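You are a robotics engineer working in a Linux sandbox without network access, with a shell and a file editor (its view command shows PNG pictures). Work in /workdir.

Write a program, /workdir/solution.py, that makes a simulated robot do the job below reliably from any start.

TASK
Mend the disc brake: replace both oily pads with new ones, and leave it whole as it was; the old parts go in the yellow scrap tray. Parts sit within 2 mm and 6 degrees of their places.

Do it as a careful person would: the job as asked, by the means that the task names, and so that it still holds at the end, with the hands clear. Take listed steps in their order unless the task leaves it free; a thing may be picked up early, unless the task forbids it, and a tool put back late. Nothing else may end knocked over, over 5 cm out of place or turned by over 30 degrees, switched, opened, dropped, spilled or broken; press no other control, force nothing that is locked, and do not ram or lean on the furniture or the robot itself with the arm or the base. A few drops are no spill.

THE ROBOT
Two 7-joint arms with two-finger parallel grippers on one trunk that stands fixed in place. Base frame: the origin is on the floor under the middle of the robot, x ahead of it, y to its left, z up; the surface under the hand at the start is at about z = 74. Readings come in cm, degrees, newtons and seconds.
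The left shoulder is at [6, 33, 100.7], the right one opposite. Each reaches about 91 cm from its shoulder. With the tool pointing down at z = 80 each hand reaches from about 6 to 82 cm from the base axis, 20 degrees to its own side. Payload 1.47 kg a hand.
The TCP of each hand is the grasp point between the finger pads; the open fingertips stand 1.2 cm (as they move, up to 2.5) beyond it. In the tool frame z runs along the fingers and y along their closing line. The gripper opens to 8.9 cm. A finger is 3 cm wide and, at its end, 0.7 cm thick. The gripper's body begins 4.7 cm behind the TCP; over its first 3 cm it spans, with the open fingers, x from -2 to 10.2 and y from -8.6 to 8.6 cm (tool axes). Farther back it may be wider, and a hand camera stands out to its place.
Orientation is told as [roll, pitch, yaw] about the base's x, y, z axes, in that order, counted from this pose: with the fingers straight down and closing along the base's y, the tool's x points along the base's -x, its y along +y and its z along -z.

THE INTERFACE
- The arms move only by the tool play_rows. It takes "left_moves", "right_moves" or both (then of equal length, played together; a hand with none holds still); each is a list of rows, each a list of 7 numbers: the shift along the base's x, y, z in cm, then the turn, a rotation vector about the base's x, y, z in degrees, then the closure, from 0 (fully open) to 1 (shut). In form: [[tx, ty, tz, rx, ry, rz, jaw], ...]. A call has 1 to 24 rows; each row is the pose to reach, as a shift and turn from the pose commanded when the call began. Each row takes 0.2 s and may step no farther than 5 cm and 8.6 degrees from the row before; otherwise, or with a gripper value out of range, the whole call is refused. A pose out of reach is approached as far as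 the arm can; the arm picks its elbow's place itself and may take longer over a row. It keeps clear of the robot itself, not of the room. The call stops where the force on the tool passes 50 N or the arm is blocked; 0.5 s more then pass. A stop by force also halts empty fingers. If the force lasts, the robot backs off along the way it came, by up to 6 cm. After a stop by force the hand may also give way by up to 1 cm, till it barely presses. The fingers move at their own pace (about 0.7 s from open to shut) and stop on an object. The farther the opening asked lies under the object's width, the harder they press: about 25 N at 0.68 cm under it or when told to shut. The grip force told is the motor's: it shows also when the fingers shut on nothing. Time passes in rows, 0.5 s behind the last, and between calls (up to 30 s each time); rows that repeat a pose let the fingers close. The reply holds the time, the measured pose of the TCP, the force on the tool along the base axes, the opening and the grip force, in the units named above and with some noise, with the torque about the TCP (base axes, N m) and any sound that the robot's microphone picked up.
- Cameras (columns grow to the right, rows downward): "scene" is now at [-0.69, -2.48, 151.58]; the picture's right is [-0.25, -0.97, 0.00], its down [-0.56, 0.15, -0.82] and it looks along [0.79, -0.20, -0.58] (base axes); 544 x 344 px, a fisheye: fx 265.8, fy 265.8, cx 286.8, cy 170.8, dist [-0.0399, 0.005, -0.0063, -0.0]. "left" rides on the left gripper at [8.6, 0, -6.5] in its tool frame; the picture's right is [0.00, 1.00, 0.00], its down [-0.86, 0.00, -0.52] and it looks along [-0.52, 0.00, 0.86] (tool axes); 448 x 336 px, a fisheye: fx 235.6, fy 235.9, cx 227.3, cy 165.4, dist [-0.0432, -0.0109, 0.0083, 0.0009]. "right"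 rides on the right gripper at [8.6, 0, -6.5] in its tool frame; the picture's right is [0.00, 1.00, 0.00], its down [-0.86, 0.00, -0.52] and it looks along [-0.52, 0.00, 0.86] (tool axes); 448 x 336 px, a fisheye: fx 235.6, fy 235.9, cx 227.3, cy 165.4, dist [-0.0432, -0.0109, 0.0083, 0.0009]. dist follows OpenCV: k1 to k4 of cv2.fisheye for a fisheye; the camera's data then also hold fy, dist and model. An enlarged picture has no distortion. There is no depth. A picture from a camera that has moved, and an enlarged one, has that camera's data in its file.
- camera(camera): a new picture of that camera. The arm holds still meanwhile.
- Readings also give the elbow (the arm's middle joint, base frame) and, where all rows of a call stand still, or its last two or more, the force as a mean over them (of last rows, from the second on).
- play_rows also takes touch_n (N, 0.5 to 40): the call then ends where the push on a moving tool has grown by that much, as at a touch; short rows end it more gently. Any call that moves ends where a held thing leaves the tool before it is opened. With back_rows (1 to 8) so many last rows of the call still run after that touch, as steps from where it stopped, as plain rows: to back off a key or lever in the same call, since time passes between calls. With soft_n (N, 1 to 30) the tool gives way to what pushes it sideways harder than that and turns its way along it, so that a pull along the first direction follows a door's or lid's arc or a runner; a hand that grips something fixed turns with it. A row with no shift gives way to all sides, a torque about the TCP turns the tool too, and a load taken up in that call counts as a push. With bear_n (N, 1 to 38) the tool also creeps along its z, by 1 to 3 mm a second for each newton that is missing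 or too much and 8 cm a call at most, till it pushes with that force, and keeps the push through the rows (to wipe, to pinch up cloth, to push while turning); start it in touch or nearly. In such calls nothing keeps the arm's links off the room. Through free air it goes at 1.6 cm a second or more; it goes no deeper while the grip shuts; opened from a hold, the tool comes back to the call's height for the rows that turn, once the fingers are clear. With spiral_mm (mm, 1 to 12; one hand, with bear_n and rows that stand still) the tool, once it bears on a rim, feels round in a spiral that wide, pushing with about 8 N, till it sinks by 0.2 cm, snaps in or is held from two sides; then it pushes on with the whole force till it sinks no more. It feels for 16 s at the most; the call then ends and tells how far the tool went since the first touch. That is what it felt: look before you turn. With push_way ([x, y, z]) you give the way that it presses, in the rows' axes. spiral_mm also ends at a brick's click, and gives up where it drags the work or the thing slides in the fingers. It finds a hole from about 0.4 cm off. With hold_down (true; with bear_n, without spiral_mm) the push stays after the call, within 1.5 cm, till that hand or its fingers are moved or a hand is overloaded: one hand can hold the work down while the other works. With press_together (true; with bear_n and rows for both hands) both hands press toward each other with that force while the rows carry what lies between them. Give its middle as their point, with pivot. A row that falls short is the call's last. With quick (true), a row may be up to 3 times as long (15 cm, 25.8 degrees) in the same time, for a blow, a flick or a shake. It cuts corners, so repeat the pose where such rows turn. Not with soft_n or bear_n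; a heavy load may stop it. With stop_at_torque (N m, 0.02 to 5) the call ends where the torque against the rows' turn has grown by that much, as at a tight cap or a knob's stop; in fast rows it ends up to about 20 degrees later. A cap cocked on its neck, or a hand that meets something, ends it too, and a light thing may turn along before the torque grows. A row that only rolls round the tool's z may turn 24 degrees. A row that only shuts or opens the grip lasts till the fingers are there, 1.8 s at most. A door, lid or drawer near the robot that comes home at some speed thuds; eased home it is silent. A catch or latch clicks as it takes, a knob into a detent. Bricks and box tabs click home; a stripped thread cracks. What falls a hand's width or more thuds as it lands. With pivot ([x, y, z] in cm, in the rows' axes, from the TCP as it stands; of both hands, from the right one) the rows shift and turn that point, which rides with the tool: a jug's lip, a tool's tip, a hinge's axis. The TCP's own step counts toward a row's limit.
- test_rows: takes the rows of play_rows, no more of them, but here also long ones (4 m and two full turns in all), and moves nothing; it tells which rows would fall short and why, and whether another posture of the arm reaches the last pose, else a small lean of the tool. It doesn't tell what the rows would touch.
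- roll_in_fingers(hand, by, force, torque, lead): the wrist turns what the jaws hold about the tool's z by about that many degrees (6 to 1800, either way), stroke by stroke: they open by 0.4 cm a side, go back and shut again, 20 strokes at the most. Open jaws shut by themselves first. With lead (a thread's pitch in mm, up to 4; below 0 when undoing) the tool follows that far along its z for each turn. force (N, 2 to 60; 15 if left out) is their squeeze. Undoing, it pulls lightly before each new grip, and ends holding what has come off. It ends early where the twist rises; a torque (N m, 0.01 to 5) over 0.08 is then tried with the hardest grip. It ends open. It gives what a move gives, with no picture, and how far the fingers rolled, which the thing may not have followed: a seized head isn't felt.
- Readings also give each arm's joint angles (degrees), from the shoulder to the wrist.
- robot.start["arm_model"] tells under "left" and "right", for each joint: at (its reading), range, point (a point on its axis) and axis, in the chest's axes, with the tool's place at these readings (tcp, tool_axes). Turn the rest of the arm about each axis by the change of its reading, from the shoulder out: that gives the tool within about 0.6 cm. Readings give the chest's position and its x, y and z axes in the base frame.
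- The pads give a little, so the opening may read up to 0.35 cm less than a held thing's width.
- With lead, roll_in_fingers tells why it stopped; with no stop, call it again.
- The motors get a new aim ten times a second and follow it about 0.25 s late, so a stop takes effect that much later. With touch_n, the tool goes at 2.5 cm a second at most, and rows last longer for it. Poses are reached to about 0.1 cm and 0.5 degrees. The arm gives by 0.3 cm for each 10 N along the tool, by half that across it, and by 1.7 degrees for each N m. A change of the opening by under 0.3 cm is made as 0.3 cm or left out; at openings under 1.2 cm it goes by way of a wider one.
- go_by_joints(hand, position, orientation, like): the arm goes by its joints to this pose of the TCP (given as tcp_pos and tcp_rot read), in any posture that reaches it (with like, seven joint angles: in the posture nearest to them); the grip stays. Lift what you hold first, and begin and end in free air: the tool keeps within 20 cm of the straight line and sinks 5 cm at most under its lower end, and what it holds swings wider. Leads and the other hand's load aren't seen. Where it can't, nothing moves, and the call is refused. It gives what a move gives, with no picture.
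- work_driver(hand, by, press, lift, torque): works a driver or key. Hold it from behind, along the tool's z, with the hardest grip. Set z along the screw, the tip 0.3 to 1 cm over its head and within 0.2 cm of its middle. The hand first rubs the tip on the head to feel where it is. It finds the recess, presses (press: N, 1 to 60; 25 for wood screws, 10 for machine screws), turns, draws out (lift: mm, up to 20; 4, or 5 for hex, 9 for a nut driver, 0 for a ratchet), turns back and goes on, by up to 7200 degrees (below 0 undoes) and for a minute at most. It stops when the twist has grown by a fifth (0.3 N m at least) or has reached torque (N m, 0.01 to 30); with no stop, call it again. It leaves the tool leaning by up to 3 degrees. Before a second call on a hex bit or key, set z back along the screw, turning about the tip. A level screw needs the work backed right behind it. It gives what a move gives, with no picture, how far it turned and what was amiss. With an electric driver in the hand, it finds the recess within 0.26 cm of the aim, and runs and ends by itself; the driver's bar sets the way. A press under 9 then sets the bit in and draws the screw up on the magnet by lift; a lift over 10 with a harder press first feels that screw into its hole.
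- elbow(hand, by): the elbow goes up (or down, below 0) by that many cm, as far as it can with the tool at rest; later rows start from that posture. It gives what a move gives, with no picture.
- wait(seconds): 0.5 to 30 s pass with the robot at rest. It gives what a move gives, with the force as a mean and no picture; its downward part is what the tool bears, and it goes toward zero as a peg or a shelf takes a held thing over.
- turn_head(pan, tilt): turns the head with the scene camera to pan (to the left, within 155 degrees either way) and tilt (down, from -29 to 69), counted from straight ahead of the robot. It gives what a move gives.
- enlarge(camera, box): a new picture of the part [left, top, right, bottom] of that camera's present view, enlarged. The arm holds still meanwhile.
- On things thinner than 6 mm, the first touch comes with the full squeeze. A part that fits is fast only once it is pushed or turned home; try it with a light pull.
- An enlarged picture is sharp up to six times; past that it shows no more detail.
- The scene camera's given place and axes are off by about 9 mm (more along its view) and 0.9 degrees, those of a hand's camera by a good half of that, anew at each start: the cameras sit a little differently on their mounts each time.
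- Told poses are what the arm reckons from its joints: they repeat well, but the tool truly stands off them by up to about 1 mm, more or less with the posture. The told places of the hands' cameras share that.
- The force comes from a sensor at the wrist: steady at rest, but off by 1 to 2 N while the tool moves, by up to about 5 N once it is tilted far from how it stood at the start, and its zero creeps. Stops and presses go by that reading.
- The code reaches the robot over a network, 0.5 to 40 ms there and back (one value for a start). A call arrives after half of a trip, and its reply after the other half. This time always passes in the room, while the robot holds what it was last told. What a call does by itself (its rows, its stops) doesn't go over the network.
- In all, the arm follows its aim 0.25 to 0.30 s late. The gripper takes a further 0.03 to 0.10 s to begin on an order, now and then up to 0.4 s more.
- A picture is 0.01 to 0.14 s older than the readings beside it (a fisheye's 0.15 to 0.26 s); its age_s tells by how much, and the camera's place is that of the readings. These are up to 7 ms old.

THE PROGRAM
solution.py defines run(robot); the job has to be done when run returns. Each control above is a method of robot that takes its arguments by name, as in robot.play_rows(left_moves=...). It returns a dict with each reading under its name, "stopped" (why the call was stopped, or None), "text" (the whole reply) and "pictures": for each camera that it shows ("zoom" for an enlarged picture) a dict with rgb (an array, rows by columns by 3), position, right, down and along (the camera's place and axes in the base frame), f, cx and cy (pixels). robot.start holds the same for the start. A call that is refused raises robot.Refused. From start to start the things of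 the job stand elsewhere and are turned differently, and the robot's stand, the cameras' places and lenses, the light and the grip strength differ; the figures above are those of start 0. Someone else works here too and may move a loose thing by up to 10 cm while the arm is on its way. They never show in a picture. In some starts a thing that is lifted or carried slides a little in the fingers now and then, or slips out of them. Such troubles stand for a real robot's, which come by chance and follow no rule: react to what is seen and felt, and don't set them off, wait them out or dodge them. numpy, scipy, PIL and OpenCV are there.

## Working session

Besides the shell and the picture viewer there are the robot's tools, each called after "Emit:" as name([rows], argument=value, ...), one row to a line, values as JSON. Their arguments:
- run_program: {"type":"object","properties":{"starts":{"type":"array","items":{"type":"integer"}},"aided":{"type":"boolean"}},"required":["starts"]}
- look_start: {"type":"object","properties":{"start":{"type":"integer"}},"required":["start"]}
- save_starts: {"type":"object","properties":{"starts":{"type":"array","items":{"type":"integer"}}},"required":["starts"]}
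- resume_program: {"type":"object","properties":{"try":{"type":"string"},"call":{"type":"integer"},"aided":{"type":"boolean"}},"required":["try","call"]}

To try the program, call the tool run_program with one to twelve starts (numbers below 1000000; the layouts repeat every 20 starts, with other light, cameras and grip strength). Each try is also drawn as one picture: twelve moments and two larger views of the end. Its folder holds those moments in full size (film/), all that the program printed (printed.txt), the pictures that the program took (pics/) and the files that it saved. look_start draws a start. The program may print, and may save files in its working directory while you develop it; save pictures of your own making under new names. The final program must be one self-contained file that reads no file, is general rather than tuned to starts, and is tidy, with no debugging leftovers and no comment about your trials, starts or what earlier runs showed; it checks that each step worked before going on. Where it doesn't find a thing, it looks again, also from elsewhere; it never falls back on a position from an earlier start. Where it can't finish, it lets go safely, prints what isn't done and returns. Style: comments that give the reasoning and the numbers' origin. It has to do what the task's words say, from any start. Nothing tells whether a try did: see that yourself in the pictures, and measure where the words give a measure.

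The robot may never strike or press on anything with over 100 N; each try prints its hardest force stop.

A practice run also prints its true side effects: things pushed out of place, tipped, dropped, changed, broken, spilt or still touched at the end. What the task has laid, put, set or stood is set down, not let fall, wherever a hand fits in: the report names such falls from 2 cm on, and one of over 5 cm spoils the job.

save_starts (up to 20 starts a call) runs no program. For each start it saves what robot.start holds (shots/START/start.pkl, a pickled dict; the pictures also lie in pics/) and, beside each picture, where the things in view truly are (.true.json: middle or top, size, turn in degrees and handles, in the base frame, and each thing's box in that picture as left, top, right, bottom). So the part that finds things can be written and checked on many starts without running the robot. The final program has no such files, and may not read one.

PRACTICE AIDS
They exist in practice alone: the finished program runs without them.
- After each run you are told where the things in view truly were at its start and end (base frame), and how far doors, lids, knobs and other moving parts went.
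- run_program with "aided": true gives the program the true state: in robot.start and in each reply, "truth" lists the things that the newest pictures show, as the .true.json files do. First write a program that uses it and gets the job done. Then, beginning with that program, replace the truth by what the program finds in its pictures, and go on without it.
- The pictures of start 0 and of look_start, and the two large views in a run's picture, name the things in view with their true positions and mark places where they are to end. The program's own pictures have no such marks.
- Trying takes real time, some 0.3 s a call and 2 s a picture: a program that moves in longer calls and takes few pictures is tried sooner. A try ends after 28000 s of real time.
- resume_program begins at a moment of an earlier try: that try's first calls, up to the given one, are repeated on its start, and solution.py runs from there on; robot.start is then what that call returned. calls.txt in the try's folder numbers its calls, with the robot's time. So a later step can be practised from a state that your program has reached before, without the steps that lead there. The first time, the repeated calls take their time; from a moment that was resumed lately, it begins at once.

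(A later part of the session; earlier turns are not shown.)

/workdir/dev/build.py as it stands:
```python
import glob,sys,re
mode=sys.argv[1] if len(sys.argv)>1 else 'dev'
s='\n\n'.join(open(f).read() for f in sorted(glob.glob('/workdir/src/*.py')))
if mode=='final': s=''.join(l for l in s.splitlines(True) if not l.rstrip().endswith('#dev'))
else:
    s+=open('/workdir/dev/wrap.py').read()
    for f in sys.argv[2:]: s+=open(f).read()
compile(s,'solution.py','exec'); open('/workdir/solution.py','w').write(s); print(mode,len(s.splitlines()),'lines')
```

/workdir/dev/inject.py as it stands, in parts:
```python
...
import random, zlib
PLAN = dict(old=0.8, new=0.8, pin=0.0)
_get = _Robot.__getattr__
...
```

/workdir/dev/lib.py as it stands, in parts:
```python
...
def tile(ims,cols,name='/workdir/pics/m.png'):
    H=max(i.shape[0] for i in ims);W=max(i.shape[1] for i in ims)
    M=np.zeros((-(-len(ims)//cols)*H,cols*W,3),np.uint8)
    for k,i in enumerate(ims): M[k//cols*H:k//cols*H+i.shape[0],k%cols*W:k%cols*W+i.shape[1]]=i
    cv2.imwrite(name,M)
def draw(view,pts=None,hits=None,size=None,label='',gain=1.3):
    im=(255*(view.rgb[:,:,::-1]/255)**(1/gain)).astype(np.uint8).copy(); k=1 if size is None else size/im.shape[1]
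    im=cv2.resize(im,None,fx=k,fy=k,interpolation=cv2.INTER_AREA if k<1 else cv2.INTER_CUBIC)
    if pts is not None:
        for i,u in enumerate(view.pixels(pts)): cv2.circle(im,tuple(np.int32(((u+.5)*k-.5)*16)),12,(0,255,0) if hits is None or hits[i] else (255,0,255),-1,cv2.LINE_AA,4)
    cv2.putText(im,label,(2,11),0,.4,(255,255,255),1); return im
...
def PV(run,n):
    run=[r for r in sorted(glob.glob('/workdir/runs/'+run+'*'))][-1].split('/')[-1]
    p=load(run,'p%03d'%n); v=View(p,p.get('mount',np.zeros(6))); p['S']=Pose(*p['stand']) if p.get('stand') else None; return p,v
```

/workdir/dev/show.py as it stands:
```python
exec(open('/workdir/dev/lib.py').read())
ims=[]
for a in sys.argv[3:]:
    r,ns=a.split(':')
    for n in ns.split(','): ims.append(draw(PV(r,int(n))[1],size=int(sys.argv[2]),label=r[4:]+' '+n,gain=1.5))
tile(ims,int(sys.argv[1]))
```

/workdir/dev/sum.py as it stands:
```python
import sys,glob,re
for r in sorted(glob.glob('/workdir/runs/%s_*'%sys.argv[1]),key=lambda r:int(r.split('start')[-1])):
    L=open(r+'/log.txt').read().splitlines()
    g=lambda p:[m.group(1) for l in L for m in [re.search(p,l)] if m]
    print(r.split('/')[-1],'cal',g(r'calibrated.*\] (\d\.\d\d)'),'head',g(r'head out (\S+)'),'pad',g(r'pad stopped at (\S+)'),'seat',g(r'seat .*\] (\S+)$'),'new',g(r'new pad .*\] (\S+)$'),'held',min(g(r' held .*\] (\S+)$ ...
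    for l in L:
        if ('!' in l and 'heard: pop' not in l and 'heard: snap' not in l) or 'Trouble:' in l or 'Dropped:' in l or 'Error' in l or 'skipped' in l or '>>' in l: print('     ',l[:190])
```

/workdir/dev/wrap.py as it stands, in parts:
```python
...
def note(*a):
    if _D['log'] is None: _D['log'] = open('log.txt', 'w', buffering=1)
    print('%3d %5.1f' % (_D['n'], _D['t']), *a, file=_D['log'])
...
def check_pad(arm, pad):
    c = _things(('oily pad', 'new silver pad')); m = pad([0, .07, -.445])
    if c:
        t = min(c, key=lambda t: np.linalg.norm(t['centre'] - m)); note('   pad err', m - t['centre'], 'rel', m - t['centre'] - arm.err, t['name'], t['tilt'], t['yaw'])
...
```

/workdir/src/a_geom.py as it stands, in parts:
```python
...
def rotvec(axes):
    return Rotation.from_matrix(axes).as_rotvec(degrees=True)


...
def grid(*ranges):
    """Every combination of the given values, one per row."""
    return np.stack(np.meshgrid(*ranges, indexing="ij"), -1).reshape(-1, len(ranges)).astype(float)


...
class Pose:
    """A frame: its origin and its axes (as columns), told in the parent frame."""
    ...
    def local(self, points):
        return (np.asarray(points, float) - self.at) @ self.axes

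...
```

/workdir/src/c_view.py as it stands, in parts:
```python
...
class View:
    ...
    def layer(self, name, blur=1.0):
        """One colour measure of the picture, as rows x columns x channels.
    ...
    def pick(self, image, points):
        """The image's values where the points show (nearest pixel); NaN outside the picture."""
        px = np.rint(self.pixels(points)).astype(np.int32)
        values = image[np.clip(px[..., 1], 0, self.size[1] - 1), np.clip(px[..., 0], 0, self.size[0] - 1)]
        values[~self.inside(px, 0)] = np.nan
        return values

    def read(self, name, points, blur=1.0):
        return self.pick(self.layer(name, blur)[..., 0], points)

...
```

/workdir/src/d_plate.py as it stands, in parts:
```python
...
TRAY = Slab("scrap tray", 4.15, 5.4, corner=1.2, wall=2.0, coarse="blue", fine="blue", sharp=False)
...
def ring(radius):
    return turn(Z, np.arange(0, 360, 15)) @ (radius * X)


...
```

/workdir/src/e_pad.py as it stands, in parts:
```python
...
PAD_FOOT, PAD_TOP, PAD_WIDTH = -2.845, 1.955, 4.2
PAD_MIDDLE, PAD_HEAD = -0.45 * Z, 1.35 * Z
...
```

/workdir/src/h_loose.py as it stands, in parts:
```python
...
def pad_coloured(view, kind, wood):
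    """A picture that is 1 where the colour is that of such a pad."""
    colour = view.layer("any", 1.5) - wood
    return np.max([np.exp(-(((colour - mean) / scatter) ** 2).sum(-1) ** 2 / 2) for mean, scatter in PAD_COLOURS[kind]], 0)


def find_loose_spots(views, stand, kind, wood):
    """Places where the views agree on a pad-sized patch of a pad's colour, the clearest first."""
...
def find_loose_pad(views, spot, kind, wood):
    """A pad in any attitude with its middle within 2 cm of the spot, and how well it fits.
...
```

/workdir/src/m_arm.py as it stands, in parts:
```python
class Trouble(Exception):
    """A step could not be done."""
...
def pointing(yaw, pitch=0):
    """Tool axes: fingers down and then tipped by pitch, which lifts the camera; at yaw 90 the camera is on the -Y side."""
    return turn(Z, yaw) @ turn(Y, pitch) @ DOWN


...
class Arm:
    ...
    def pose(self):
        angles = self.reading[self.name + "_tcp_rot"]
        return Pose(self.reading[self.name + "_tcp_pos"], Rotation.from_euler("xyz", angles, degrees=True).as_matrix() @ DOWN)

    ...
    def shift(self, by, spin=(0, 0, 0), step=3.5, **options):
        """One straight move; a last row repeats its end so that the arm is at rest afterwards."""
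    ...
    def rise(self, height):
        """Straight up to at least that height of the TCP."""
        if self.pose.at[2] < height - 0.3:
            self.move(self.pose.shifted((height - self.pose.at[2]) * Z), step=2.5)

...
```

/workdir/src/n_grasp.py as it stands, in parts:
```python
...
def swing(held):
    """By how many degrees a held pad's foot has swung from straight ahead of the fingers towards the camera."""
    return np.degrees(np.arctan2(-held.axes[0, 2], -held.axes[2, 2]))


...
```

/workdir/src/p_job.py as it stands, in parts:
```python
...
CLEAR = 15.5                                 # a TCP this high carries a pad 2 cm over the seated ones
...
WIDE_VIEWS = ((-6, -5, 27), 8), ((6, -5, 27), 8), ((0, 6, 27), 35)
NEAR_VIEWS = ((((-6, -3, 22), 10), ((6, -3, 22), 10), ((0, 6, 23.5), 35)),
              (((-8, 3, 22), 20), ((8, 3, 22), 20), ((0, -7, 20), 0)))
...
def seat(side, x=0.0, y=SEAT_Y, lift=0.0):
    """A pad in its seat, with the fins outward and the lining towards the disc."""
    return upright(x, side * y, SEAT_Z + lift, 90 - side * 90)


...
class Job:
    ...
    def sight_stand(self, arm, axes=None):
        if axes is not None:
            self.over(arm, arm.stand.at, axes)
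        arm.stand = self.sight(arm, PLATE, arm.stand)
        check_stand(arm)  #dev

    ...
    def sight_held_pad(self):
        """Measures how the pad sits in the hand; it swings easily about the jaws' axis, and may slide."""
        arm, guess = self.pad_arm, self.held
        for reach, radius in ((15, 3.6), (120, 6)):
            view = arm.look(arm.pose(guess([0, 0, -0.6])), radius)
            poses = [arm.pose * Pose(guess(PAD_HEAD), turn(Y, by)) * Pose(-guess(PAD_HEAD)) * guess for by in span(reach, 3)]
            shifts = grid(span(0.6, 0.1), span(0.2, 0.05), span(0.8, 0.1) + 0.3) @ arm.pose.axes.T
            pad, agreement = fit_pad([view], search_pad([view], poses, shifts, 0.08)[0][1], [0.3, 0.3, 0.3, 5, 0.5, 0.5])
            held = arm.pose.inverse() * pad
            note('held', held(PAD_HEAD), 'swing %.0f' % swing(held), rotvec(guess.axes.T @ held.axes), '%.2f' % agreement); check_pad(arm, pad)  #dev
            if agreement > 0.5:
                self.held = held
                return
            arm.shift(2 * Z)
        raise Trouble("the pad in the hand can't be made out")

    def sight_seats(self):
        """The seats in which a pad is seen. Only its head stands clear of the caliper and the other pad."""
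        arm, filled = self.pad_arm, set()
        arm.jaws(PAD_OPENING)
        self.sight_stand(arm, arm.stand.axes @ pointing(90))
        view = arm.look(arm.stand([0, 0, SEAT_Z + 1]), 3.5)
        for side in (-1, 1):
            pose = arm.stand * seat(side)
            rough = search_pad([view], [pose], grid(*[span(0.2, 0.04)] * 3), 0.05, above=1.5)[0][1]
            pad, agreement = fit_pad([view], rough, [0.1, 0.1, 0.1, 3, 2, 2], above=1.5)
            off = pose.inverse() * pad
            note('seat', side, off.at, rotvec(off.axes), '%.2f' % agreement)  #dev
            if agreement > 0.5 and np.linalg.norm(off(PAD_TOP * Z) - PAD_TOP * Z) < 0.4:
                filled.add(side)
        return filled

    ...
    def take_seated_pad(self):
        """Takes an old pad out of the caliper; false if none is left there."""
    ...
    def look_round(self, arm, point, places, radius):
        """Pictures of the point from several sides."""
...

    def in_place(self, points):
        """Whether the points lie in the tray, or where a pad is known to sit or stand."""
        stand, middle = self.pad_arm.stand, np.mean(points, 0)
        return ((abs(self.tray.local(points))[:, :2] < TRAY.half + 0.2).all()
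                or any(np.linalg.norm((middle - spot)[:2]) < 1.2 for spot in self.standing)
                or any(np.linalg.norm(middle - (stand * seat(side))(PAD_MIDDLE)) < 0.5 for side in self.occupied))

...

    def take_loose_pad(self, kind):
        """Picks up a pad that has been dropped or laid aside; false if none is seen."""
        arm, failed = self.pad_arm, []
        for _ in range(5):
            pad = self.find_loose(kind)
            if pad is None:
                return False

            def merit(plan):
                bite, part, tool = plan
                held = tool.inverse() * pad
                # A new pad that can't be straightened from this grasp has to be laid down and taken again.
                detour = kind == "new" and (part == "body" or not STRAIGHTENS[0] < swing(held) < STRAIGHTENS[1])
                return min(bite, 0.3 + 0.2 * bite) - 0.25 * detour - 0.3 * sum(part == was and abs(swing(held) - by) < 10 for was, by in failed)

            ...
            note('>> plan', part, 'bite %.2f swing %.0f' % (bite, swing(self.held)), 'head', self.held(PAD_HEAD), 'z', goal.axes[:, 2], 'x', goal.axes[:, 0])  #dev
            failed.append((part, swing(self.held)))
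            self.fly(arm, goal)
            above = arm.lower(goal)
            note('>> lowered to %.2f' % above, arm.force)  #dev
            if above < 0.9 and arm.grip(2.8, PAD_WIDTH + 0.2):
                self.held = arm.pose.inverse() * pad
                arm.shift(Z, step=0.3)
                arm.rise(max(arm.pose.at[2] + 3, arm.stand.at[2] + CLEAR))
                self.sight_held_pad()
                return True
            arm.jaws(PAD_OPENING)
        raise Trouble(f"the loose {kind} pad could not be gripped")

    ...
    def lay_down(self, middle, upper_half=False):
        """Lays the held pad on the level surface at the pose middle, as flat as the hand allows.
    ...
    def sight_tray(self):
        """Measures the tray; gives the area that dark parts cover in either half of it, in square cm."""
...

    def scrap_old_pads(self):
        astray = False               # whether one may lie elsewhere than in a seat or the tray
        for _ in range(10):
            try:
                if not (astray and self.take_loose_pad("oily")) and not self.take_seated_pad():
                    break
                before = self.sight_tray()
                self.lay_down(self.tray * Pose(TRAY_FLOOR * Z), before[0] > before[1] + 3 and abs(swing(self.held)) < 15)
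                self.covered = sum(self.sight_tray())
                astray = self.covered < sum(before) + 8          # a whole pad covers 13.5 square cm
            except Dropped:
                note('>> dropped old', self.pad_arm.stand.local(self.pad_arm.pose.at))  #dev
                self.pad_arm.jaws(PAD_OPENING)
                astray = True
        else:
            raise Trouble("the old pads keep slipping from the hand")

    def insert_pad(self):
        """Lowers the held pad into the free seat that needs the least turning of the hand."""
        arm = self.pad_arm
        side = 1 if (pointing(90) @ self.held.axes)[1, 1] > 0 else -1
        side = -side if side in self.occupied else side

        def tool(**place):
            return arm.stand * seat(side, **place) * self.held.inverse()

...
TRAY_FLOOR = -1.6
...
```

View /workdir/pics/m.png

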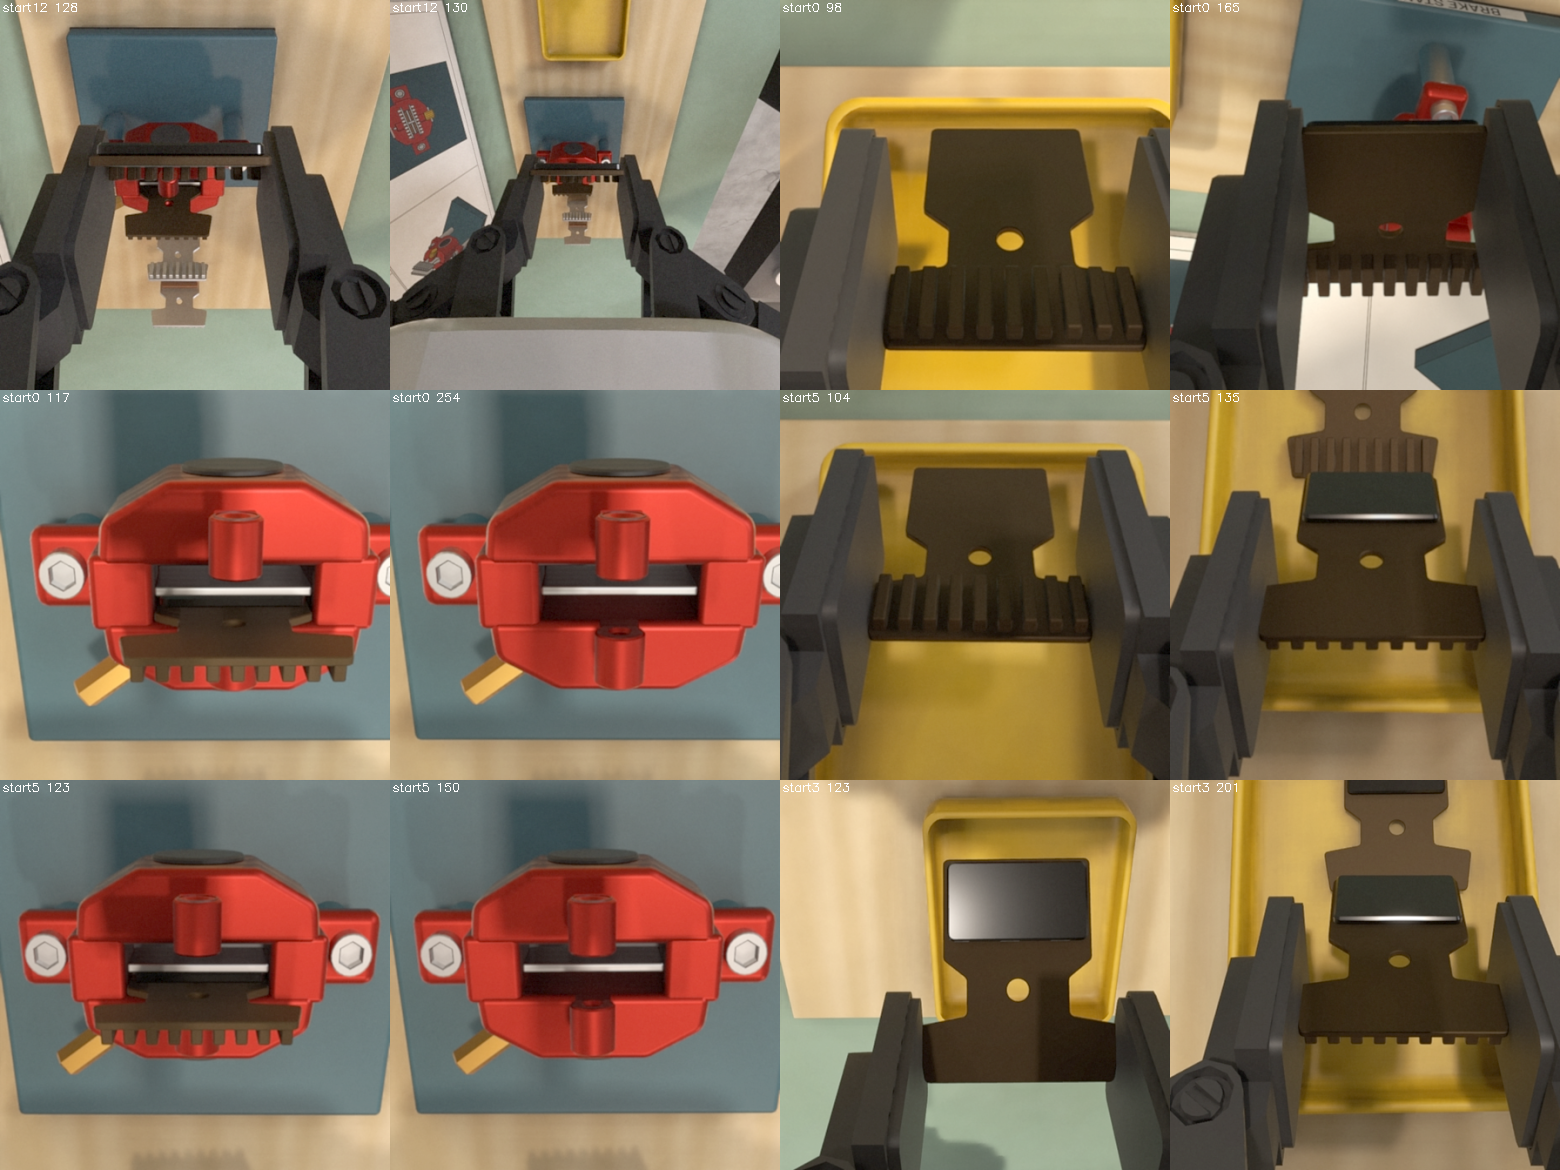

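```bash
cd /workdir; python3 - <<'E'
p='src/p_job.py'; s=open(p).read()
def rep(a,b):
    global s
    assert a in s, a
    s=s.replace(a,b)
rep('''        """Measures how the pad sits in the hand; it swings easily about the jaws' axis, and may slide."""''',
'''        """Measures how the pad sits in the hand, where it swings easily and may slide; false if it can't be made out."""''')
rep('''                self.held = held
                return
            arm.shift(2 * Z)
        raise Trouble("the pad in the hand can't be made out")
''','''                self.held = held
                return True
        return False
''')
rep('''            note('seat', side, off.at, rotvec(off.axes), '%.2f' % agreement)  #dev
            if agreement > 0.5 and np.linalg.norm(off(PAD_TOP * Z) - PAD_TOP * Z) < 0.4:
''','''            # In an empty seat the slot's edges can pass for the head's, but then the red caliper shows at its ends.
            red = np.median(view.read("red", pad(grid([-1.9, -1.75, -1.6, 1.6, 1.75, 1.9], [0], [PAD_TOP - 0.05]))))
            note('seat', side, 'red %.2f' % red, off.at, rotvec(off.axes), '%.2f' % agreement)  #dev
            if agreement > 0.45 and red < 0.75 and np.linalg.norm(off(PAD_TOP * Z) - PAD_TOP * Z) < 0.4:
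''')
a=s.index("    def in_place(self, points):"); b=s.index("    def take_loose_pad")
s=s[:a]+'''    def in_tray(self, points):
        return (abs(self.tray.local(points))[:, :2] < TRAY.half + 0.2).all()

    def find_loose(self, kind):
        """A pad of that kind that lies or leans where it does not belong, or None."""
        arm = self.pad_arm
        self.sight_stand(arm, arm.stand.axes @ pointing(90))
        seated = [(arm.stand * seat(side))(PAD_MIDDLE) for side in self.occupied]
        known = [spot + 1.3 * Z for spot in self.standing]
        side = 1 if kind == "new" else -1                # the blocks are on one side of the brake, the tray on the other
        for centre in ([0, 10 * side, 0], [-10 * self.far, 4 * side, 0], [0, -10 * side, 0]):
            views = self.look_round(arm, arm.stand(centre), WIDE_VIEWS, 16)
            wood = np.nanmedian([view.pick(view.layer("any", 2), arm.stand(ring(9) - Z)) for view in views], axis=(0, 1))
            for spot in find_loose_spots(views, arm.stand, kind, wood)[:5]:
                on_leaflet = arm.stand.local(spot)[0] * self.far > 11.5
                if on_leaflet or any(np.linalg.norm(spot - place) < 1.6 for place in known) or (kind == "oily" and self.in_tray(spot + ring(1.8))):
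                    continue
                known.append(spot)
                for places in NEAR_VIEWS:
                    pad, agreement = find_loose_pad(self.look_round(arm, spot, places, 6), spot, kind, wood)
                    note('>> loose', kind, arm.stand.local(pad(PAD_MIDDLE)), 'foot', -pad.axes[:, 2] @ arm.stand.axes, 'fins %.1f' % pad.axes[2, 1], '%.2f' % agreement); check_pad(arm, pad)  #dev
                    if agreement > 0.54:
                        break
                scrapped = kind == "oily" and self.in_tray(pad(grid([-1.6, 1.6], [0], [PAD_FOOT, PAD_TOP])))
                if agreement > 0.54 and not scrapped and all(np.linalg.norm(pad(PAD_MIDDLE) - place) > 0.5 for place in seated):
                    return pad
        return None

'''+s[b:]
rep('''                return min(bite, 0.3 + 0.2 * bite) - 0.25 * detour - 0.3''','''                edge_on = abs(swing(held)) > 112
                return min(bite, 0.3 + 0.2 * bite) - 0.25 * detour - 0.1 * edge_on - 0.3''')
a=s.index("    def scrap_old_pads"); b=s.index("    def insert_pad")
s=s[:a]+'''    def scrap_old_pads(self):
        astray = False               # whether one may lie elsewhere than in a seat or the tray
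        for _ in range(10):
            try:
                if not (astray and self.take_loose_pad("oily")) and not self.take_seated_pad():
                    return
                near, far = self.sight_tray()
                self.covered = near + far
                self.lay_down(self.tray * Pose(TRAY_FLOOR * Z), near > far + 3 and abs(swing(self.held)) < 15)
            except Dropped:
                note('>> dropped old', self.pad_arm.stand.local(self.pad_arm.pose.at))  #dev
            before, self.covered = self.covered, sum(self.sight_tray())
            astray = self.covered < before + 11          # a whole pad covers 13.5 square cm
        raise Trouble("the old pads keep slipping from the hand")

'''+s[b:]
rep('''                self.sight_held_pad()
                by_head = arm.width > PAD_WIDTH - 0.5
''','''                by_head = self.sight_held_pad() and arm.width > PAD_WIDTH - 0.5
''')
rep('''                arm.rise(max(arm.pose.at[2] + 3, arm.stand.at[2] + CLEAR))
                self.sight_held_pad()
''','''                arm.rise(max(arm.pose.at[2] + 3, arm.stand.at[2] + CLEAR))
''')
open(p,'w').write(s)
E
sed -i 's/PLAN = dict(old=0.8, new=0.8, pin=0.0)/PLAN = dict(old=0.3, new=1.0, pin=0.0)/' dev/inject.py
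python3 dev/build.py dev dev/inject.py
```

```text
dev 1432 lines
```

Emit:
run_program(starts=[0,3,5,12], aided=true)

```text
start 0: the program ran to its end; ended at 261 s after 181 calls; force stops 0; side effects: brake pin is still touched; picture: runs/025_start0/film.png
truly, at the start (base frame, cm): new silver pad middle [45.5, 19.0, 77.3], turned -90.0 degrees; new silver pad middle [45.5, 13.0, 77.3], turned 90.0 degrees; pad pin middle [45.5, 1.7, 82.3], turned 0.0 degrees; oily pad middle [45.5, 2.5, 81.9], turned -90.0 degrees; oily pad middle [45.5, 1.5, 81.9], turned 90.0 degrees; scrap tray top [44.5, -14.5, 75.3], turned -90.0 degrees; yellow scrap tray middle [44.5, -14.5, 75.9], turned -90.0 degrees; brake caliper middle [45.5, 2.0, 78.8], turned -90.0 degrees; brake board middle [43.5, 2.0, 75.1], turned -90.0 degrees; brake leaflet middle [68.6, 2.9, 87.3], turned -89.0 degrees; green lead middle [58.7, -41.0, 74.3]
truly, at the end (base frame, cm): new silver pad middle [45.6, 19.0, 77.3], turned -90.0 degrees; new silver pad middle [45.6, 13.0, 77.3], turned 90.0 degrees; pad pin middle [37.3, -28.3, 90.7], turned 0.0 degrees; oily pad middle [45.6, 2.3, 81.9], turned -91.0 degrees; oily pad middle [43.3, -17.3, 75.6], turned -85.0 degrees; scrap tray top [43.2, -14.5, 75.3], turned -85.0 degrees; brake caliper middle [45.6, 1.8, 78.8], turned -91.0 degrees; brake board middle [43.6, 2.0, 75.1], turned -90.0 degrees; yellow scrap tray middle [43.2, -14.5, 75.9], turned -85.0 degrees; brake leaflet middle [68.6, 2.9, 87.3], turned -89.0 degrees; green lead middle [58.7, -41.0, 74.3]; red lead middle [58.7, -53.4, 74.3]; green plug middle [70.2, -38.0, 74.6], turned -90.0 degrees; green plug middle [70.2, -44.0, 74.6], turned -90.0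 degrees; red plug middle [70.2, -50.4, 74.6], turned -90.0 degrees; yellow lead middle [58.7, -65.8, 74.3]
Stopped because no grasp is open to the oily pad that lies at [45.4  2.2 81. ]. Not done: scrap the old pads; fit the first new pad; fit the second new pad; put the pin back; press the pin home.

start 3: the program ran to its end; ended at 304 s after 243 calls; force stops 0; side effects: brake pin is still touched; oily pad right was dropped, not set down; picture: runs/025_start3/film.png
truly, at the start (base frame, cm): new silver pad middle [50.5, 19.0, 77.3], turned -90.0 degrees; new silver pad middle [50.5, 13.0, 77.3], turned 90.0 degrees; pad pin middle [50.5, 1.7, 82.3], turned 0.0 degrees; oily pad middle [50.5, 2.5, 81.9], turned -90.0 degrees; oily pad middle [50.5, 1.5, 81.9], turned 90.0 degrees; scrap tray top [49.5, -14.5, 75.3], turned -90.0 degrees; yellow scrap tray middle [49.5, -14.5, 75.9], turned -90.0 degrees; brake caliper middle [50.5, 2.0, 78.8], turned -90.0 degrees; brake board middle [48.5, 2.0, 75.1], turned -90.0 degrees; green lead middle [63.7, -41.0, 74.3]; brake leaflet middle [74.8, 4.6, 87.3], turned -83.0 degrees
truly, at the end (base frame, cm): new silver pad middle [50.6, 19.0, 77.3], turned -90.0 degrees; new silver pad middle [42.4, 4.3, 75.7], turned 11.0 degrees; pad pin middle [42.4, -28.1, 90.9], turned 0.0 degrees; oily pad middle [49.1, -17.3, 75.6], turned -90.0 degrees; oily pad middle [49.3, -12.4, 75.6], turned 92.0 degrees; scrap tray top [49.4, -14.6, 75.3], turned -89.0 degrees; brake caliper middle [50.6, 1.8, 78.8], turned -91.0 degrees; brake board middle [48.6, 2.0, 75.1], turned -90.0 degrees; yellow scrap tray middle [49.4, -14.6, 75.9], turned -89.0 degrees; green lead middle [63.7, -41.0,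 74.3]; brake leaflet middle [74.8, 4.6, 87.3], turned -83.0 degrees; red lead middle [63.7, -53.4, 74.3]; green plug middle [75.2, -38.0, 74.6], turned -90.0 degrees; green plug middle [75.2, -44.0, 74.6], turned -90.0 degrees; red plug middle [75.2, -50.4, 74.6], turned -90.0 degrees; yellow lead middle [63.7, -65.8, 74.3]
Stopped because no grasp is open to the new pad that lies at [42.4  3.8 75.5]. Not done: fit the first new pad; fit the second new pad; put the pin back; press the pin home.

start 5: the program ran to its end; ended at 404 s after 333 calls; force stops 0; side effects: brake pin is still touched; picture: runs/025_start5/film.png
truly, at the start (base frame, cm): new silver pad middle [45.5, 19.0, 77.3], turned -90.0 degrees; new silver pad middle [45.5, 13.0, 77.3], turned 90.0 degrees; pad pin middle [45.5, 1.7, 82.3], turned 0.0 degrees; oily pad middle [45.5, 2.5, 81.9], turned -90.0 degrees; oily pad middle [45.5, 1.5, 81.9], turned 90.0 degrees; scrap tray top [44.5, -14.5, 75.3], turned -90.0 degrees; brake caliper middle [45.5, 2.0, 78.8], turned -90.0 degrees; yellow scrap tray middle [44.5, -14.5, 75.9], turned -90.0 degrees; brake board middle [43.5, 2.0, 75.1], turned -90.0 degrees; brake leaflet middle [68.6, 4.9, 87.3], turned -87.0 degrees; green lead middle [58.7, -41.0, 74.3]
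truly, at the end (base frame, cm): new silver pad middle [45.5, 2.2, 81.9], turned -91.0 degrees; new silver pad middle [42.4, 3.7, 78.5], turned -65.0 degrees; pad pin middle [37.0, -28.4, 90.9], turned -1.0 degrees; oily pad middle [44.5, -12.4, 75.6], turned -88.0 degrees; oily pad middle [44.6, -17.4, 75.6], turned -90.0 degrees; scrap tray top [44.6, -14.6, 75.3], turned -90.0 degrees; brake caliper middle [45.5, 1.7, 78.8], turned -91.0 degrees; brake board middle [43.5, 2.0, 75.1], turned -90.0 degrees; yellow scrap tray middle [44.6, -14.6, 75.9], turned -90.0 degrees; brake leaflet middle [68.6, 4.9, 87.3], turned -87.0 degrees; green lead middle [58.7, -41.0, 74.3]; red lead middle [58.7, -53.4, 74.3]; green plug middle [70.2, -38.0, 74.6], turned -90.0 degrees; green plug middle [70.2, -44.0, 74.6], turned -90.0 degrees; red plug middle [70.2, -50.4, 74.6], turned -90.0 degrees; yellow lead middle [58.7, -65.8, 74.3]
Stopped because no new pad is to be seen. Not done: fit the second new pad; put the pin back; press the pin home.

start 12: the program ran to its end; ended at 605 s after 474 calls; force stops 0; side effects: brake pin is still touched; picture: runs/025_start12/film.png
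truly, at the start (base frame, cm): new silver pad middle [55.5, 14.0, 77.3], turned -90.0 degrees; new silver pad middle [55.5, 8.0, 77.3], turned 90.0 degrees; pad pin middle [55.5, -3.3, 82.3], turned 0.0 degrees; oily pad middle [55.5, -2.5, 81.9], turned -90.0 degrees; oily pad middle [55.5, -3.5, 81.9], turned 90.0 degrees; scrap tray top [54.5, -19.5, 75.3], turned -90.0 degrees; yellow scrap tray middle [54.5, -19.5, 75.9], turned -90.0 degrees; brake caliper middle [55.5, -3.0, 78.8], turned -90.0 degrees; brake board middle [53.5, -3.0, 75.1], turned -90.0 degrees
truly, at the end (base frame, cm): new silver pad middle [55.6, 14.0, 77.3], turned -90.0 degrees; new silver pad middle [51.7, 7.7, 76.8], turned -119.0 degrees; pad pin middle [46.9, -33.3, 90.9], turned -1.0 degrees; oily pad middle [54.7, -17.2, 75.6], turned -90.0 degrees; oily pad middle [54.7, -22.3, 75.6], turned -90.0 degrees; scrap tray top [54.6, -19.5, 75.3], turned -90.0 degrees; brake caliper middle [55.6, -3.3, 78.8], turned -91.0 degrees; brake board middle [53.6, -3.0, 75.1], turned -90.0 degrees; yellow scrap tray middle [54.6, -19.5, 75.9], turned -90.0 degrees; brake leaflet middle [79.2, 1.3, 87.3], turned -93.0 degrees; green lead middle [68.7, -46.0, 74.3]; red lead middle [68.7, -58.4, 74.3]; green plug middle [80.2, -43.0, 74.6], turned -90.0 degrees; green plug middle [80.2, -49.0, 74.6], turned -90.0 degrees; red plug middle [80.2, -55.4, 74.6], turned -90.0 degrees; yellow lead middle [68.7, -70.8, 74.3]
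Stopped because no new pad is to be seen. Not done: fit the first new pad; fit the second new pad; put the pin back; press the pin home.
```

```bash
cd /workdir; python3 dev/sum.py 025
```

```text
025_start0 cal ['0.90', '0.91'] head ['-0.04', '1.02'] pad [] seat ['0.70', '0.84'] new [] held  pin [] tip [] 181 260.8 end; cpu 72
       96 108.0 >> INJECT old
       98 111.0 >> dropped old [ -0.72 -16.98   7.7 ]
      118 128.9 >> loose oily [ -1.19 -12.3    0.54] foot [ 0.02 -0.91 -0.4 ] fins 0.9 0.78
      118 128.9 >> plan head bite 0.80 swing -66 head [ 0.   -0.    1.71] z [ 0.01  0.   -1.  ] x [-0.01  1.    0.  ]
      125 157.4 >> lowered to 0.36 [-0.5  1.2  2.9]
      143 177.0 >> loose oily [ -2.23 -19.02  -0.58] foot [ 0.1  -0.99  0.1 ] fins 1.0 0.79
      149 190.3 >> loose oily [-0.33 -0.38  2.99] foot [0.11 0.17 0.98] fins 0.2 0.41
      155 204.1 >> loose oily [ 0.29 -0.55  3.11] foot [-0.09  0.35  0.93] fins -0.3 0.36
      167 222.8 >> loose oily [1.59 0.81 4.66] foot [-0.03 -0.02 -1.  ] fins 0.0 0.36
      173 235.9 >> loose oily [1.37 1.25 4.47] foot [-0.05 -0.71  0.7 ] fins -0.7 0.36
      179 249.4 >> loose oily [-0.31  0.49  5.49] foot [-0.01  0.01  1.  ] fins -0.0 0.61
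      <run_path>.Trouble: no grasp is open to the oily pad that lies at [45.4  2.2 81. ]
025_start3 cal ['0.89', '0.92'] head ['-0.00', '0.96'] pad [] seat ['0.74', '0.86', '0.36', '0.87', '0.34', '0.23', '0.42', '0.16'] new ['0.92'] held 0.73 pin [] tip [] 243 304.1 end; cpu 40
       93 112.0 >> INJECT old
       94 113.3    ! play_rows  ['heard: thud']
       95 114.9 >> dropped old [ -1.06 -11.5   15.46]
      114 129.4 >> loose oily [-0.69 -9.98  0.15] foot [-0.02  0.8  -0.6 ] fins -0.8 0.69
      114 129.4 >> plan head bite 0.98 swing 53 head [0.   0.   1.73] z [-0.01  0.   -1.  ] x [ 0.  1. -0.]
      120 157.1 >> lowered to 0.62 [-1.2  1.2  5.4]
      138 177.3 >> loose oily [ 0.32 -9.94  0.28] foot [-0.02  0.8  -0.6 ] fins -0.8 0.64
      138 177.3 >> plan head bite 0.98 swing -53 head [ 0.   -0.    1.62] z [-0.01  0.   -1.  ] x [-0. -1.  0.]
      145 199.8 >> lowered to 0.31 [-0.4  0.9  2.9]
      218 272.2 >> INJECT new
      219 273.6    ! play_rows  ['heard: thud']
      220 275.1 >> dropped new [ 0.01 -0.26 12.42]
      241 292.4 >> loose new [-8.27  2.36 -0.32] foot [-0.21  0.98  0.01] fins 1.0 0.83
      <run_path>.Trouble: no grasp is open to the new pad that lies at [42.4  3.8 75.5]
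025_start5 cal ['0.92', '0.91'] head ['-0.06', '0.88', '1.24'] pad ['-0.00'] seat ['0.80', '0.86', '0.46', '0.86', '0.47', '0.26', '0.47', '0.26', '0.48', '0.20', '0.53', '0.70'] new ['0.88', '0.71'] held 0.63 pin [] tip [] 333 403.9 end; cpu 80
      164 180.0 >> INJECT new
      165 181.2    ! play_rows  ['heard: thud']
      166 182.6 >> dropped new [-0.09  4.66 15.51]
      186 198.3 >> loose new [-0.17  6.76  0.11] foot [ 0.28  0.85 -0.45] fins -0.9 0.61
      186 198.3 >> plan head bite 0.97 swing -78 head [-0.01  0.    1.45] z [-0.08 -0.25 -0.97] x [-0.32 -0.91  0.26]
      192 223.0 >> lowered to 0.50 [-0.8  0.6  3.1]
      196 228.2 >> INJECT new
      197 229.5    ! play_rows  ['heard: thud']
      198 230.9 >> dropped new [-0.57  5.64 19.51]
      224 252.7 >> loose new [ 2.63 -1.32  9.57] foot [ 0.14 -0.39  0.91] fins -0.4 0.28
      230 266.6 >> loose new [ 2.4  -2.2   8.56] foot [-0.01  0.93  0.36] fins -0.9 0.31
      307 347.4 >> loose new [0.26 0.57 6.41] foot [-0.07 -0.1   0.99] fins -0.1 0.52
      313 360.7 >> loose new [0.05 0.15 7.01] foot [0.01 0.14 0.99] fins 0.1 0.50
      319 373.6 >> loose new [ 3.31 -1.17  9.46] foot [ 0.97 -0.05  0.23] fins 1.0 0.26
      325 387.4 >> loose new [ 2.81 -1.14  7.64] foot [-1.    0.    0.08] fins -1.0 0.32
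      <run_path>.Trouble: no new pad is to be seen
025_start12 cal ['0.93', '0.92'] head ['-0.04', '0.84', '1.14'] pad [] seat ['0.81', '0.86', '0.56', '0.87', '0.61', '0.51', '0.58', '0.45', '0.62', '0.41', '0.54', '0.43', '0.61', '0.43', '0.58', '0.40', '0.56', '0.40'] new ['0.87', '0.79'] held 0.25 pin [] tip [] 474 604.7 end; cpu 121
      166 180.3 >> INJECT new
      167 181.5    ! play_rows  ['heard: thud']
      168 182.9 >> dropped new [ 0.    4.42 15.48]
      188 198.4 >> loose new [-7.62  5.58  0.04] foot [0.88 0.24 0.42] fins 0.9 0.74
      188 198.4 >> plan head bite 0.33 swing -100 head [ 0.63 -0.    1.91] z [ 0.25  0.06 -0.97] x [-0.94 -0.23 -0.26]
      196 225.7 >> lowered to 0.08 [-0.7  0.9  2.9]
      198 228.6 >> INJECT new
      200 231.2 >> dropped new [-9.06  5.15 11.14]
      221 248.6 >> loose new [-7.52  5.48  0.02] foot [0.9  0.15 0.41] fins 0.9 0.75
      221 248.6 >> plan head bite 0.32 swing -99 head [ 0.63 -0.    1.91] z [ 0.26  0.04 -0.97] x [-0.96 -0.14 -0.26]
      229 273.5 >> lowered to 0.10 [0.3 0.6 2.4]
      240 290.0 >> pivoted [0.2 0.  0.2] 4.2 [-0.06 -0.86  4.87]
      250 304.0 >> pivoted [ 0.2  0.2 -0.3] 4.2 [ 0.06 -0.84  4.89]
      288 341.5 >> loose new [-6.46 13.07 -0.7 ] foot [1.   0.   0.09] fins 1.0 0.90
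      288 341.5 >> plan head bite 0.56 swing -95 head [ 0.   -0.    1.85] z [ 0.  0. -1.] x [-1.    0.02  0.  ]
      297 368.6 >> lowered to 0.10 [-1.5  1.4  6.6]
      304 378.3 >> INJECT new
      305 379.4    ! play_rows  ['heard: thud']
      306 380.8 >> dropped new [-0.34  9.09 10.17]
      327 398.6 >> loose new [-7.02  4.47  0.22] foot [ 0.84 -0.4   0.37] fins 0.9 0.82
      327 398.6 >> plan head bite 0.37 swing -97 head [ 1.12 -0.05  1.86] z [ 0.28 -0.01 -0.96] x [-0.87  0.42 -0.26]
      336 424.4 >> lowered to 0.04 [ 1.3 -0.6  4.7]
      343 434.3 >> INJECT new
      344 435.3    ! play_rows  ['heard: thud']
      345 436.6 >> dropped new [-0.22  9.69 12.7 ]
      372 459.9 >> loose new [ 2.31 -1.57  8.86] foot [-0.13  0.99  0.11] fins -0.9 0.30
      378 474.2 >> loose new [ 2.3  -1.54  6.1 ] foot [-0.99  0.   -0.16] fins -1.0 0.33
      392 496.3 >> INJECT new
      394 499.2 >> dropped new [-0.46 17.2   7.11]
      421 522.0 >> loose new [ 2.61 -1.44  9.87] foot [-0.12 -0.38  0.92] fins -0.4 0.26
      427 536.2 >> loose new [ 2.44 -2.17  8.43] foot [-0.03  0.94  0.33] fins -0.9 0.30
      460 572.1 >> loose new [ 4.06 -1.41  9.56] foot [-0.12 -0.26  0.96] fins 0.3 0.28
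      466 587.1 >> loose new [ 5.97 -1.73  7.04] foot [ 0.81 -0.03  0.58] fins -0.8 0.31
      <run_path>.Trouble: no new pad is to be seen
```

```bash
cd /workdir; grep -v creep runs/025_start12/log.txt | sed -n '/^229/,/^372/p' | grep -vE "stand score|stand err|seat |loose fits" | cut -c1-200; python3 dev/show.py 4 390 025_start12:233,237,242,243,247,248,252,253
```

```text
229 273.5 >> lowered to 0.10 [0.3 0.6 2.4]
230 275.0 grip left 4.2 [-0.1 -0.8  4. ]
233 278.5 held [ 0.84 -0.03  2.07] swing -97 [-1.92  0.06  0.13] 0.72
233 278.5    pad err [-0.04 -0.04  0.21] rel [-0.14 -0.06  0.11] new silver pad 113 8.0
238 285.1 held [ 0.82 -0.08  2.07] swing -97 [-0.   -0.45  0.42] 0.72
238 285.1    pad err [-0.02  0.14  0.08] rel [-0.12  0.11 -0.01] new silver pad 37 -91.0
240 290.0 >> pivoted [0.2 0.  0.2] 4.2 [-0.06 -0.86  4.87]
242 291.6 held [ 1.55 -0.09  2.58] swing -10 [10.44  0.54 -0.12] 0.30
242 291.6    pad err [-0.05 -1.99 -2.33] rel [-0.15 -2.02 -2.42] new silver pad 97 87.0
243 291.6 held [ 0.97 -0.07  2.06] swing -97 [96.59 -0.44 -0.18] 0.78
243 291.6    pad err [-0.01 -0.14  0.23] rel [-0.11 -0.17  0.13] new silver pad 97 87.0
248 299.4 held [ 0.76 -0.1   2.09] swing -96 [-0.19 -0.4  -0.01] 0.72
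248 299.4    pad err [0.05 0.14 0.06] rel [-0.05  0.12 -0.04] new silver pad 36 -91.0
250 304.0 >> pivoted [ 0.2  0.2 -0.3] 4.2 [ 0.06 -0.84  4.89]
252 305.5 held [ 0.89 -0.29  3.38] swing -8 [ 7.73 -0.56 -0.67] 0.25
252 305.5    pad err [ 0.25 -1.45 -3.09] rel [ 0.14 -1.47 -3.19] new silver pad 93 82.0
253 305.5 held [ 0.97 -0.1   2.06] swing -93 [93.27 -0.7  -0.02] 0.81
253 305.5    pad err [ 0.06 -0.05  0.27] rel [-0.04 -0.08  0.18] new silver pad 93 82.0
258 314.0 held [ 0.8  -0.04  2.1 ] swing -94 [ 0.32 -0.04 -0.21] 0.76
258 314.0    pad err [0.07 0.05 0.14] rel [-0.03  0.03  0.05] new silver pad 78 -179.0
264 320.5 laid from -0.03 15
282 336.5 loose spots [([-6.0, 13.0, -1.0], 0.59), ([14.5, 12.0, 0.0], 0.45), ([14.5, 18.5, 0.0], 0.44), ([14.0, -10.5, -1.0], 0.43), ([14.0, -7.5, -1.0], 0.42), ([15.0, 1.5, -1.0], 0.38), ([15.0, -13
288 341.5 >> loose new [-6.46 13.07 -0.7 ] foot [1.   0.   0.09] fins 1.0 0.90
288 341.5    pad err [0.05 0.03 0.22] rel [-0.05  0.02  0.12] new silver pad 95 -1.0
288 341.5 >> plan head bite 0.56 swing -95 head [ 0.   -0.    1.85] z [ 0.  0. -1.] x [-1.    0.02  0.  ]
297 368.6 >> lowered to 0.10 [-1.5  1.4  6.6]
298 369.9 grip left 4.2 [-2.8  1.3  8.6]
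301 373.4 held [0.01 0.01 2.1 ] swing -94 [-1.13  0.06 -0.12] 0.82
301 373.4    pad err [ 0.08 -0.04  0.22] rel [-0.01 -0.05  0.12] new silver pad 94 3.0
304 378.3 >> INJECT new
305 379.4    ! play_rows  ['heard: thud']
306 380.8 >> dropped new [-0.34  9.09 10.17]
321 393.4 loose spots [([-7.5, 4.5, -1.0], 0.51), ([15.0, 12.0, -1.0], 0.45), ([15.0, 19.0, -1.0], 0.44), ([14.0, -10.0, -1.0], 0.41), ([15.0, 1.5, -1.0], 0.38)]
327 398.6 >> loose new [-7.02  4.47  0.22] foot [ 0.84 -0.4   0.37] fins 0.9 0.82
327 398.6    pad err [ 0.06 -0.02  0.23] rel [-0.03 -0.06  0.14] new silver pad 111 -7.0
327 398.6 >> plan head bite 0.37 swing -97 head [ 1.12 -0.05  1.86] z [ 0.28 -0.01 -0.96] x [-0.87  0.42 -0.26]
336 424.4 >> lowered to 0.04 [ 1.3 -0.6  4.7]
337 425.7 grip left 4.2 [-1.9 -2.5  6.9]
340 429.2 held [1.29 0.05 1.93] swing -94 [-2.81  0.11 -1.27] 0.72
340 429.2    pad err [-0.05  0.06  0.16] rel [-0.14  0.02  0.07] new silver pad 109 0.0
343 434.3 >> INJECT new
344 435.3    ! play_rows  ['heard: thud']
345 436.6 >> dropped new [-0.22  9.69 12.7 ]
360 449.2 loose spots [([14.5, 18.5, 0.0], 0.45), ([14.5, 12.0, 0.0], 0.45), ([13.5, -10.0, 0.0], 0.44), ([15.0, 1.5, -1.0], 0.38)]
366 454.6 loose spots [([12.0, -9.5, 1.0], 0.28), ([14.0, -4.5, -1.0], 0.23), ([4.5, -3.5, 8.0], 0.23), ([13.0, 12.0, 1.0], 0.23), ([15.5, 12.5, -1.0], 0.23), ([14.5, 1.0, -1.0], 0.17)]Traceback (most recent call last):
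  File "/workdir/dev/show.py", line 5, in <module>
    for n in ns.split(','): ims.append(draw(PV(r,int(n))[1],size=int(sys.argv[2]),label=r[4:]+' '+n,gain=1.5))
                                            ~~^^^^^^^^^^
  File "<string>", line 28, in PV
  File "<string>", line 6, in load
FileNotFoundError: [Errno 2] No such file or directory: '/workdir/runs/025_start12/p237.pkl'
```

```bash
cd /workdir; cat > dev/v19.py <<'E'
exec(open('/workdir/dev/lib.py').read())
import warnings; warnings.simplefilter('ignore')
ims=[]
for a in sys.argv[1:]:
    r,n,kind=a.split(':'); n=int(n); P=[PV(r,k) for k in (n-4,n-2,n)]; S=P[0][0]['S']
    wood=np.nanmedian([v.pick(v.layer('any',2),S(ring(9.0)-Z)) for p,v in P],axis=(0,1)); print(wood)
    for p,v in P: ims.append(draw(v,size=448,label=a))
    for p,v in P: ims.append(np.dstack([np.uint8(255*pad_coloured(v,kind,wood))]*3))
tile(ims,3)
E
grep -n "loose spots" runs/025_start5/log.txt | cut -c1-260; python3 dev/v19.py 025_start12:360:new 025_start5:212:new
```

```text
85:180 193.1 loose spots [([-0.5, 5.5, 0.0], 0.58), ([13.5, 18.5, 0.0], 0.49), ([13.5, 10.0, 0.0], 0.47), ([14.5, -6.5, -1.0], 0.39), ([15.0, -10.5, -1.0], 0.38), ([15.0, -1.5, -1.0], 0.36), ([16.0, -14.5, 1.0], 0.27), ([-4.0, 0.0, 4.0], 0.13)]
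106:212 241.8 loose spots [([13.5, 19.0, -1.0], 0.49), ([14.0, 9.5, -1.0], 0.48), ([14.5, -7.0, -1.0], 0.39), ([14.5, -10.5, -1.0], 0.38), ([15.0, -1.5, -1.0], 0.36), ([16.0, -14.5, 1.0], 0.29)]
107:218 247.4 loose spots [([14.0, -9.5, 0.0], 0.28), ([13.0, 10.0, 0.0], 0.23), ([14.0, 10.5, -1.0], 0.23), ([12.0, -5.5, 1.0], 0.21), ([4.5, -3.5, 8.0], 0.19), ([14.5, -1.5, -1.0], 0.17), ([4.5, 3.5, 8.0], 0.15)]
114:236 280.7 loose spots [([16.0, -17.0, -1.0], 0.44), ([16.0, -14.0, -1.0], 0.43), ([14.0, -1.5, 0.0], 0.4), ([14.5, -7.5, -1.0], 0.35)]
157:295 336.7 loose spots [([13.5, 18.0, 0.0], 0.5), ([14.0, 10.0, -1.0], 0.47), ([15.0, -10.5, -1.0], 0.39), ([14.5, -6.5, -1.0], 0.37), ([15.0, -1.0, -1.0], 0.37), ([16.0, -14.5, 1.0], 0.28), ([-0.5, 0.5, 8.0], 0.25)]
158:301 342.3 loose spots [([13.0, -9.0, 1.0], 0.28), ([12.0, 10.0, 1.0], 0.23), ([14.5, -6.0, -1.0], 0.22), ([-0.5, 0.5, 8.0], 0.18), ([5.0, -3.0, 8.0], 0.17), ([4.5, 3.5, 8.0], 0.14)]
171:331 401.0 loose spots [([16.0, -16.5, -1.0], 0.44), ([16.0, -14.0, -1.0], 0.43), ([14.5, -1.0, -1.0], 0.39), ([14.5, -7.0, -1.0], 0.34)]
[4.954 0.539 0.209]
[4.945 0.573 0.205]
```

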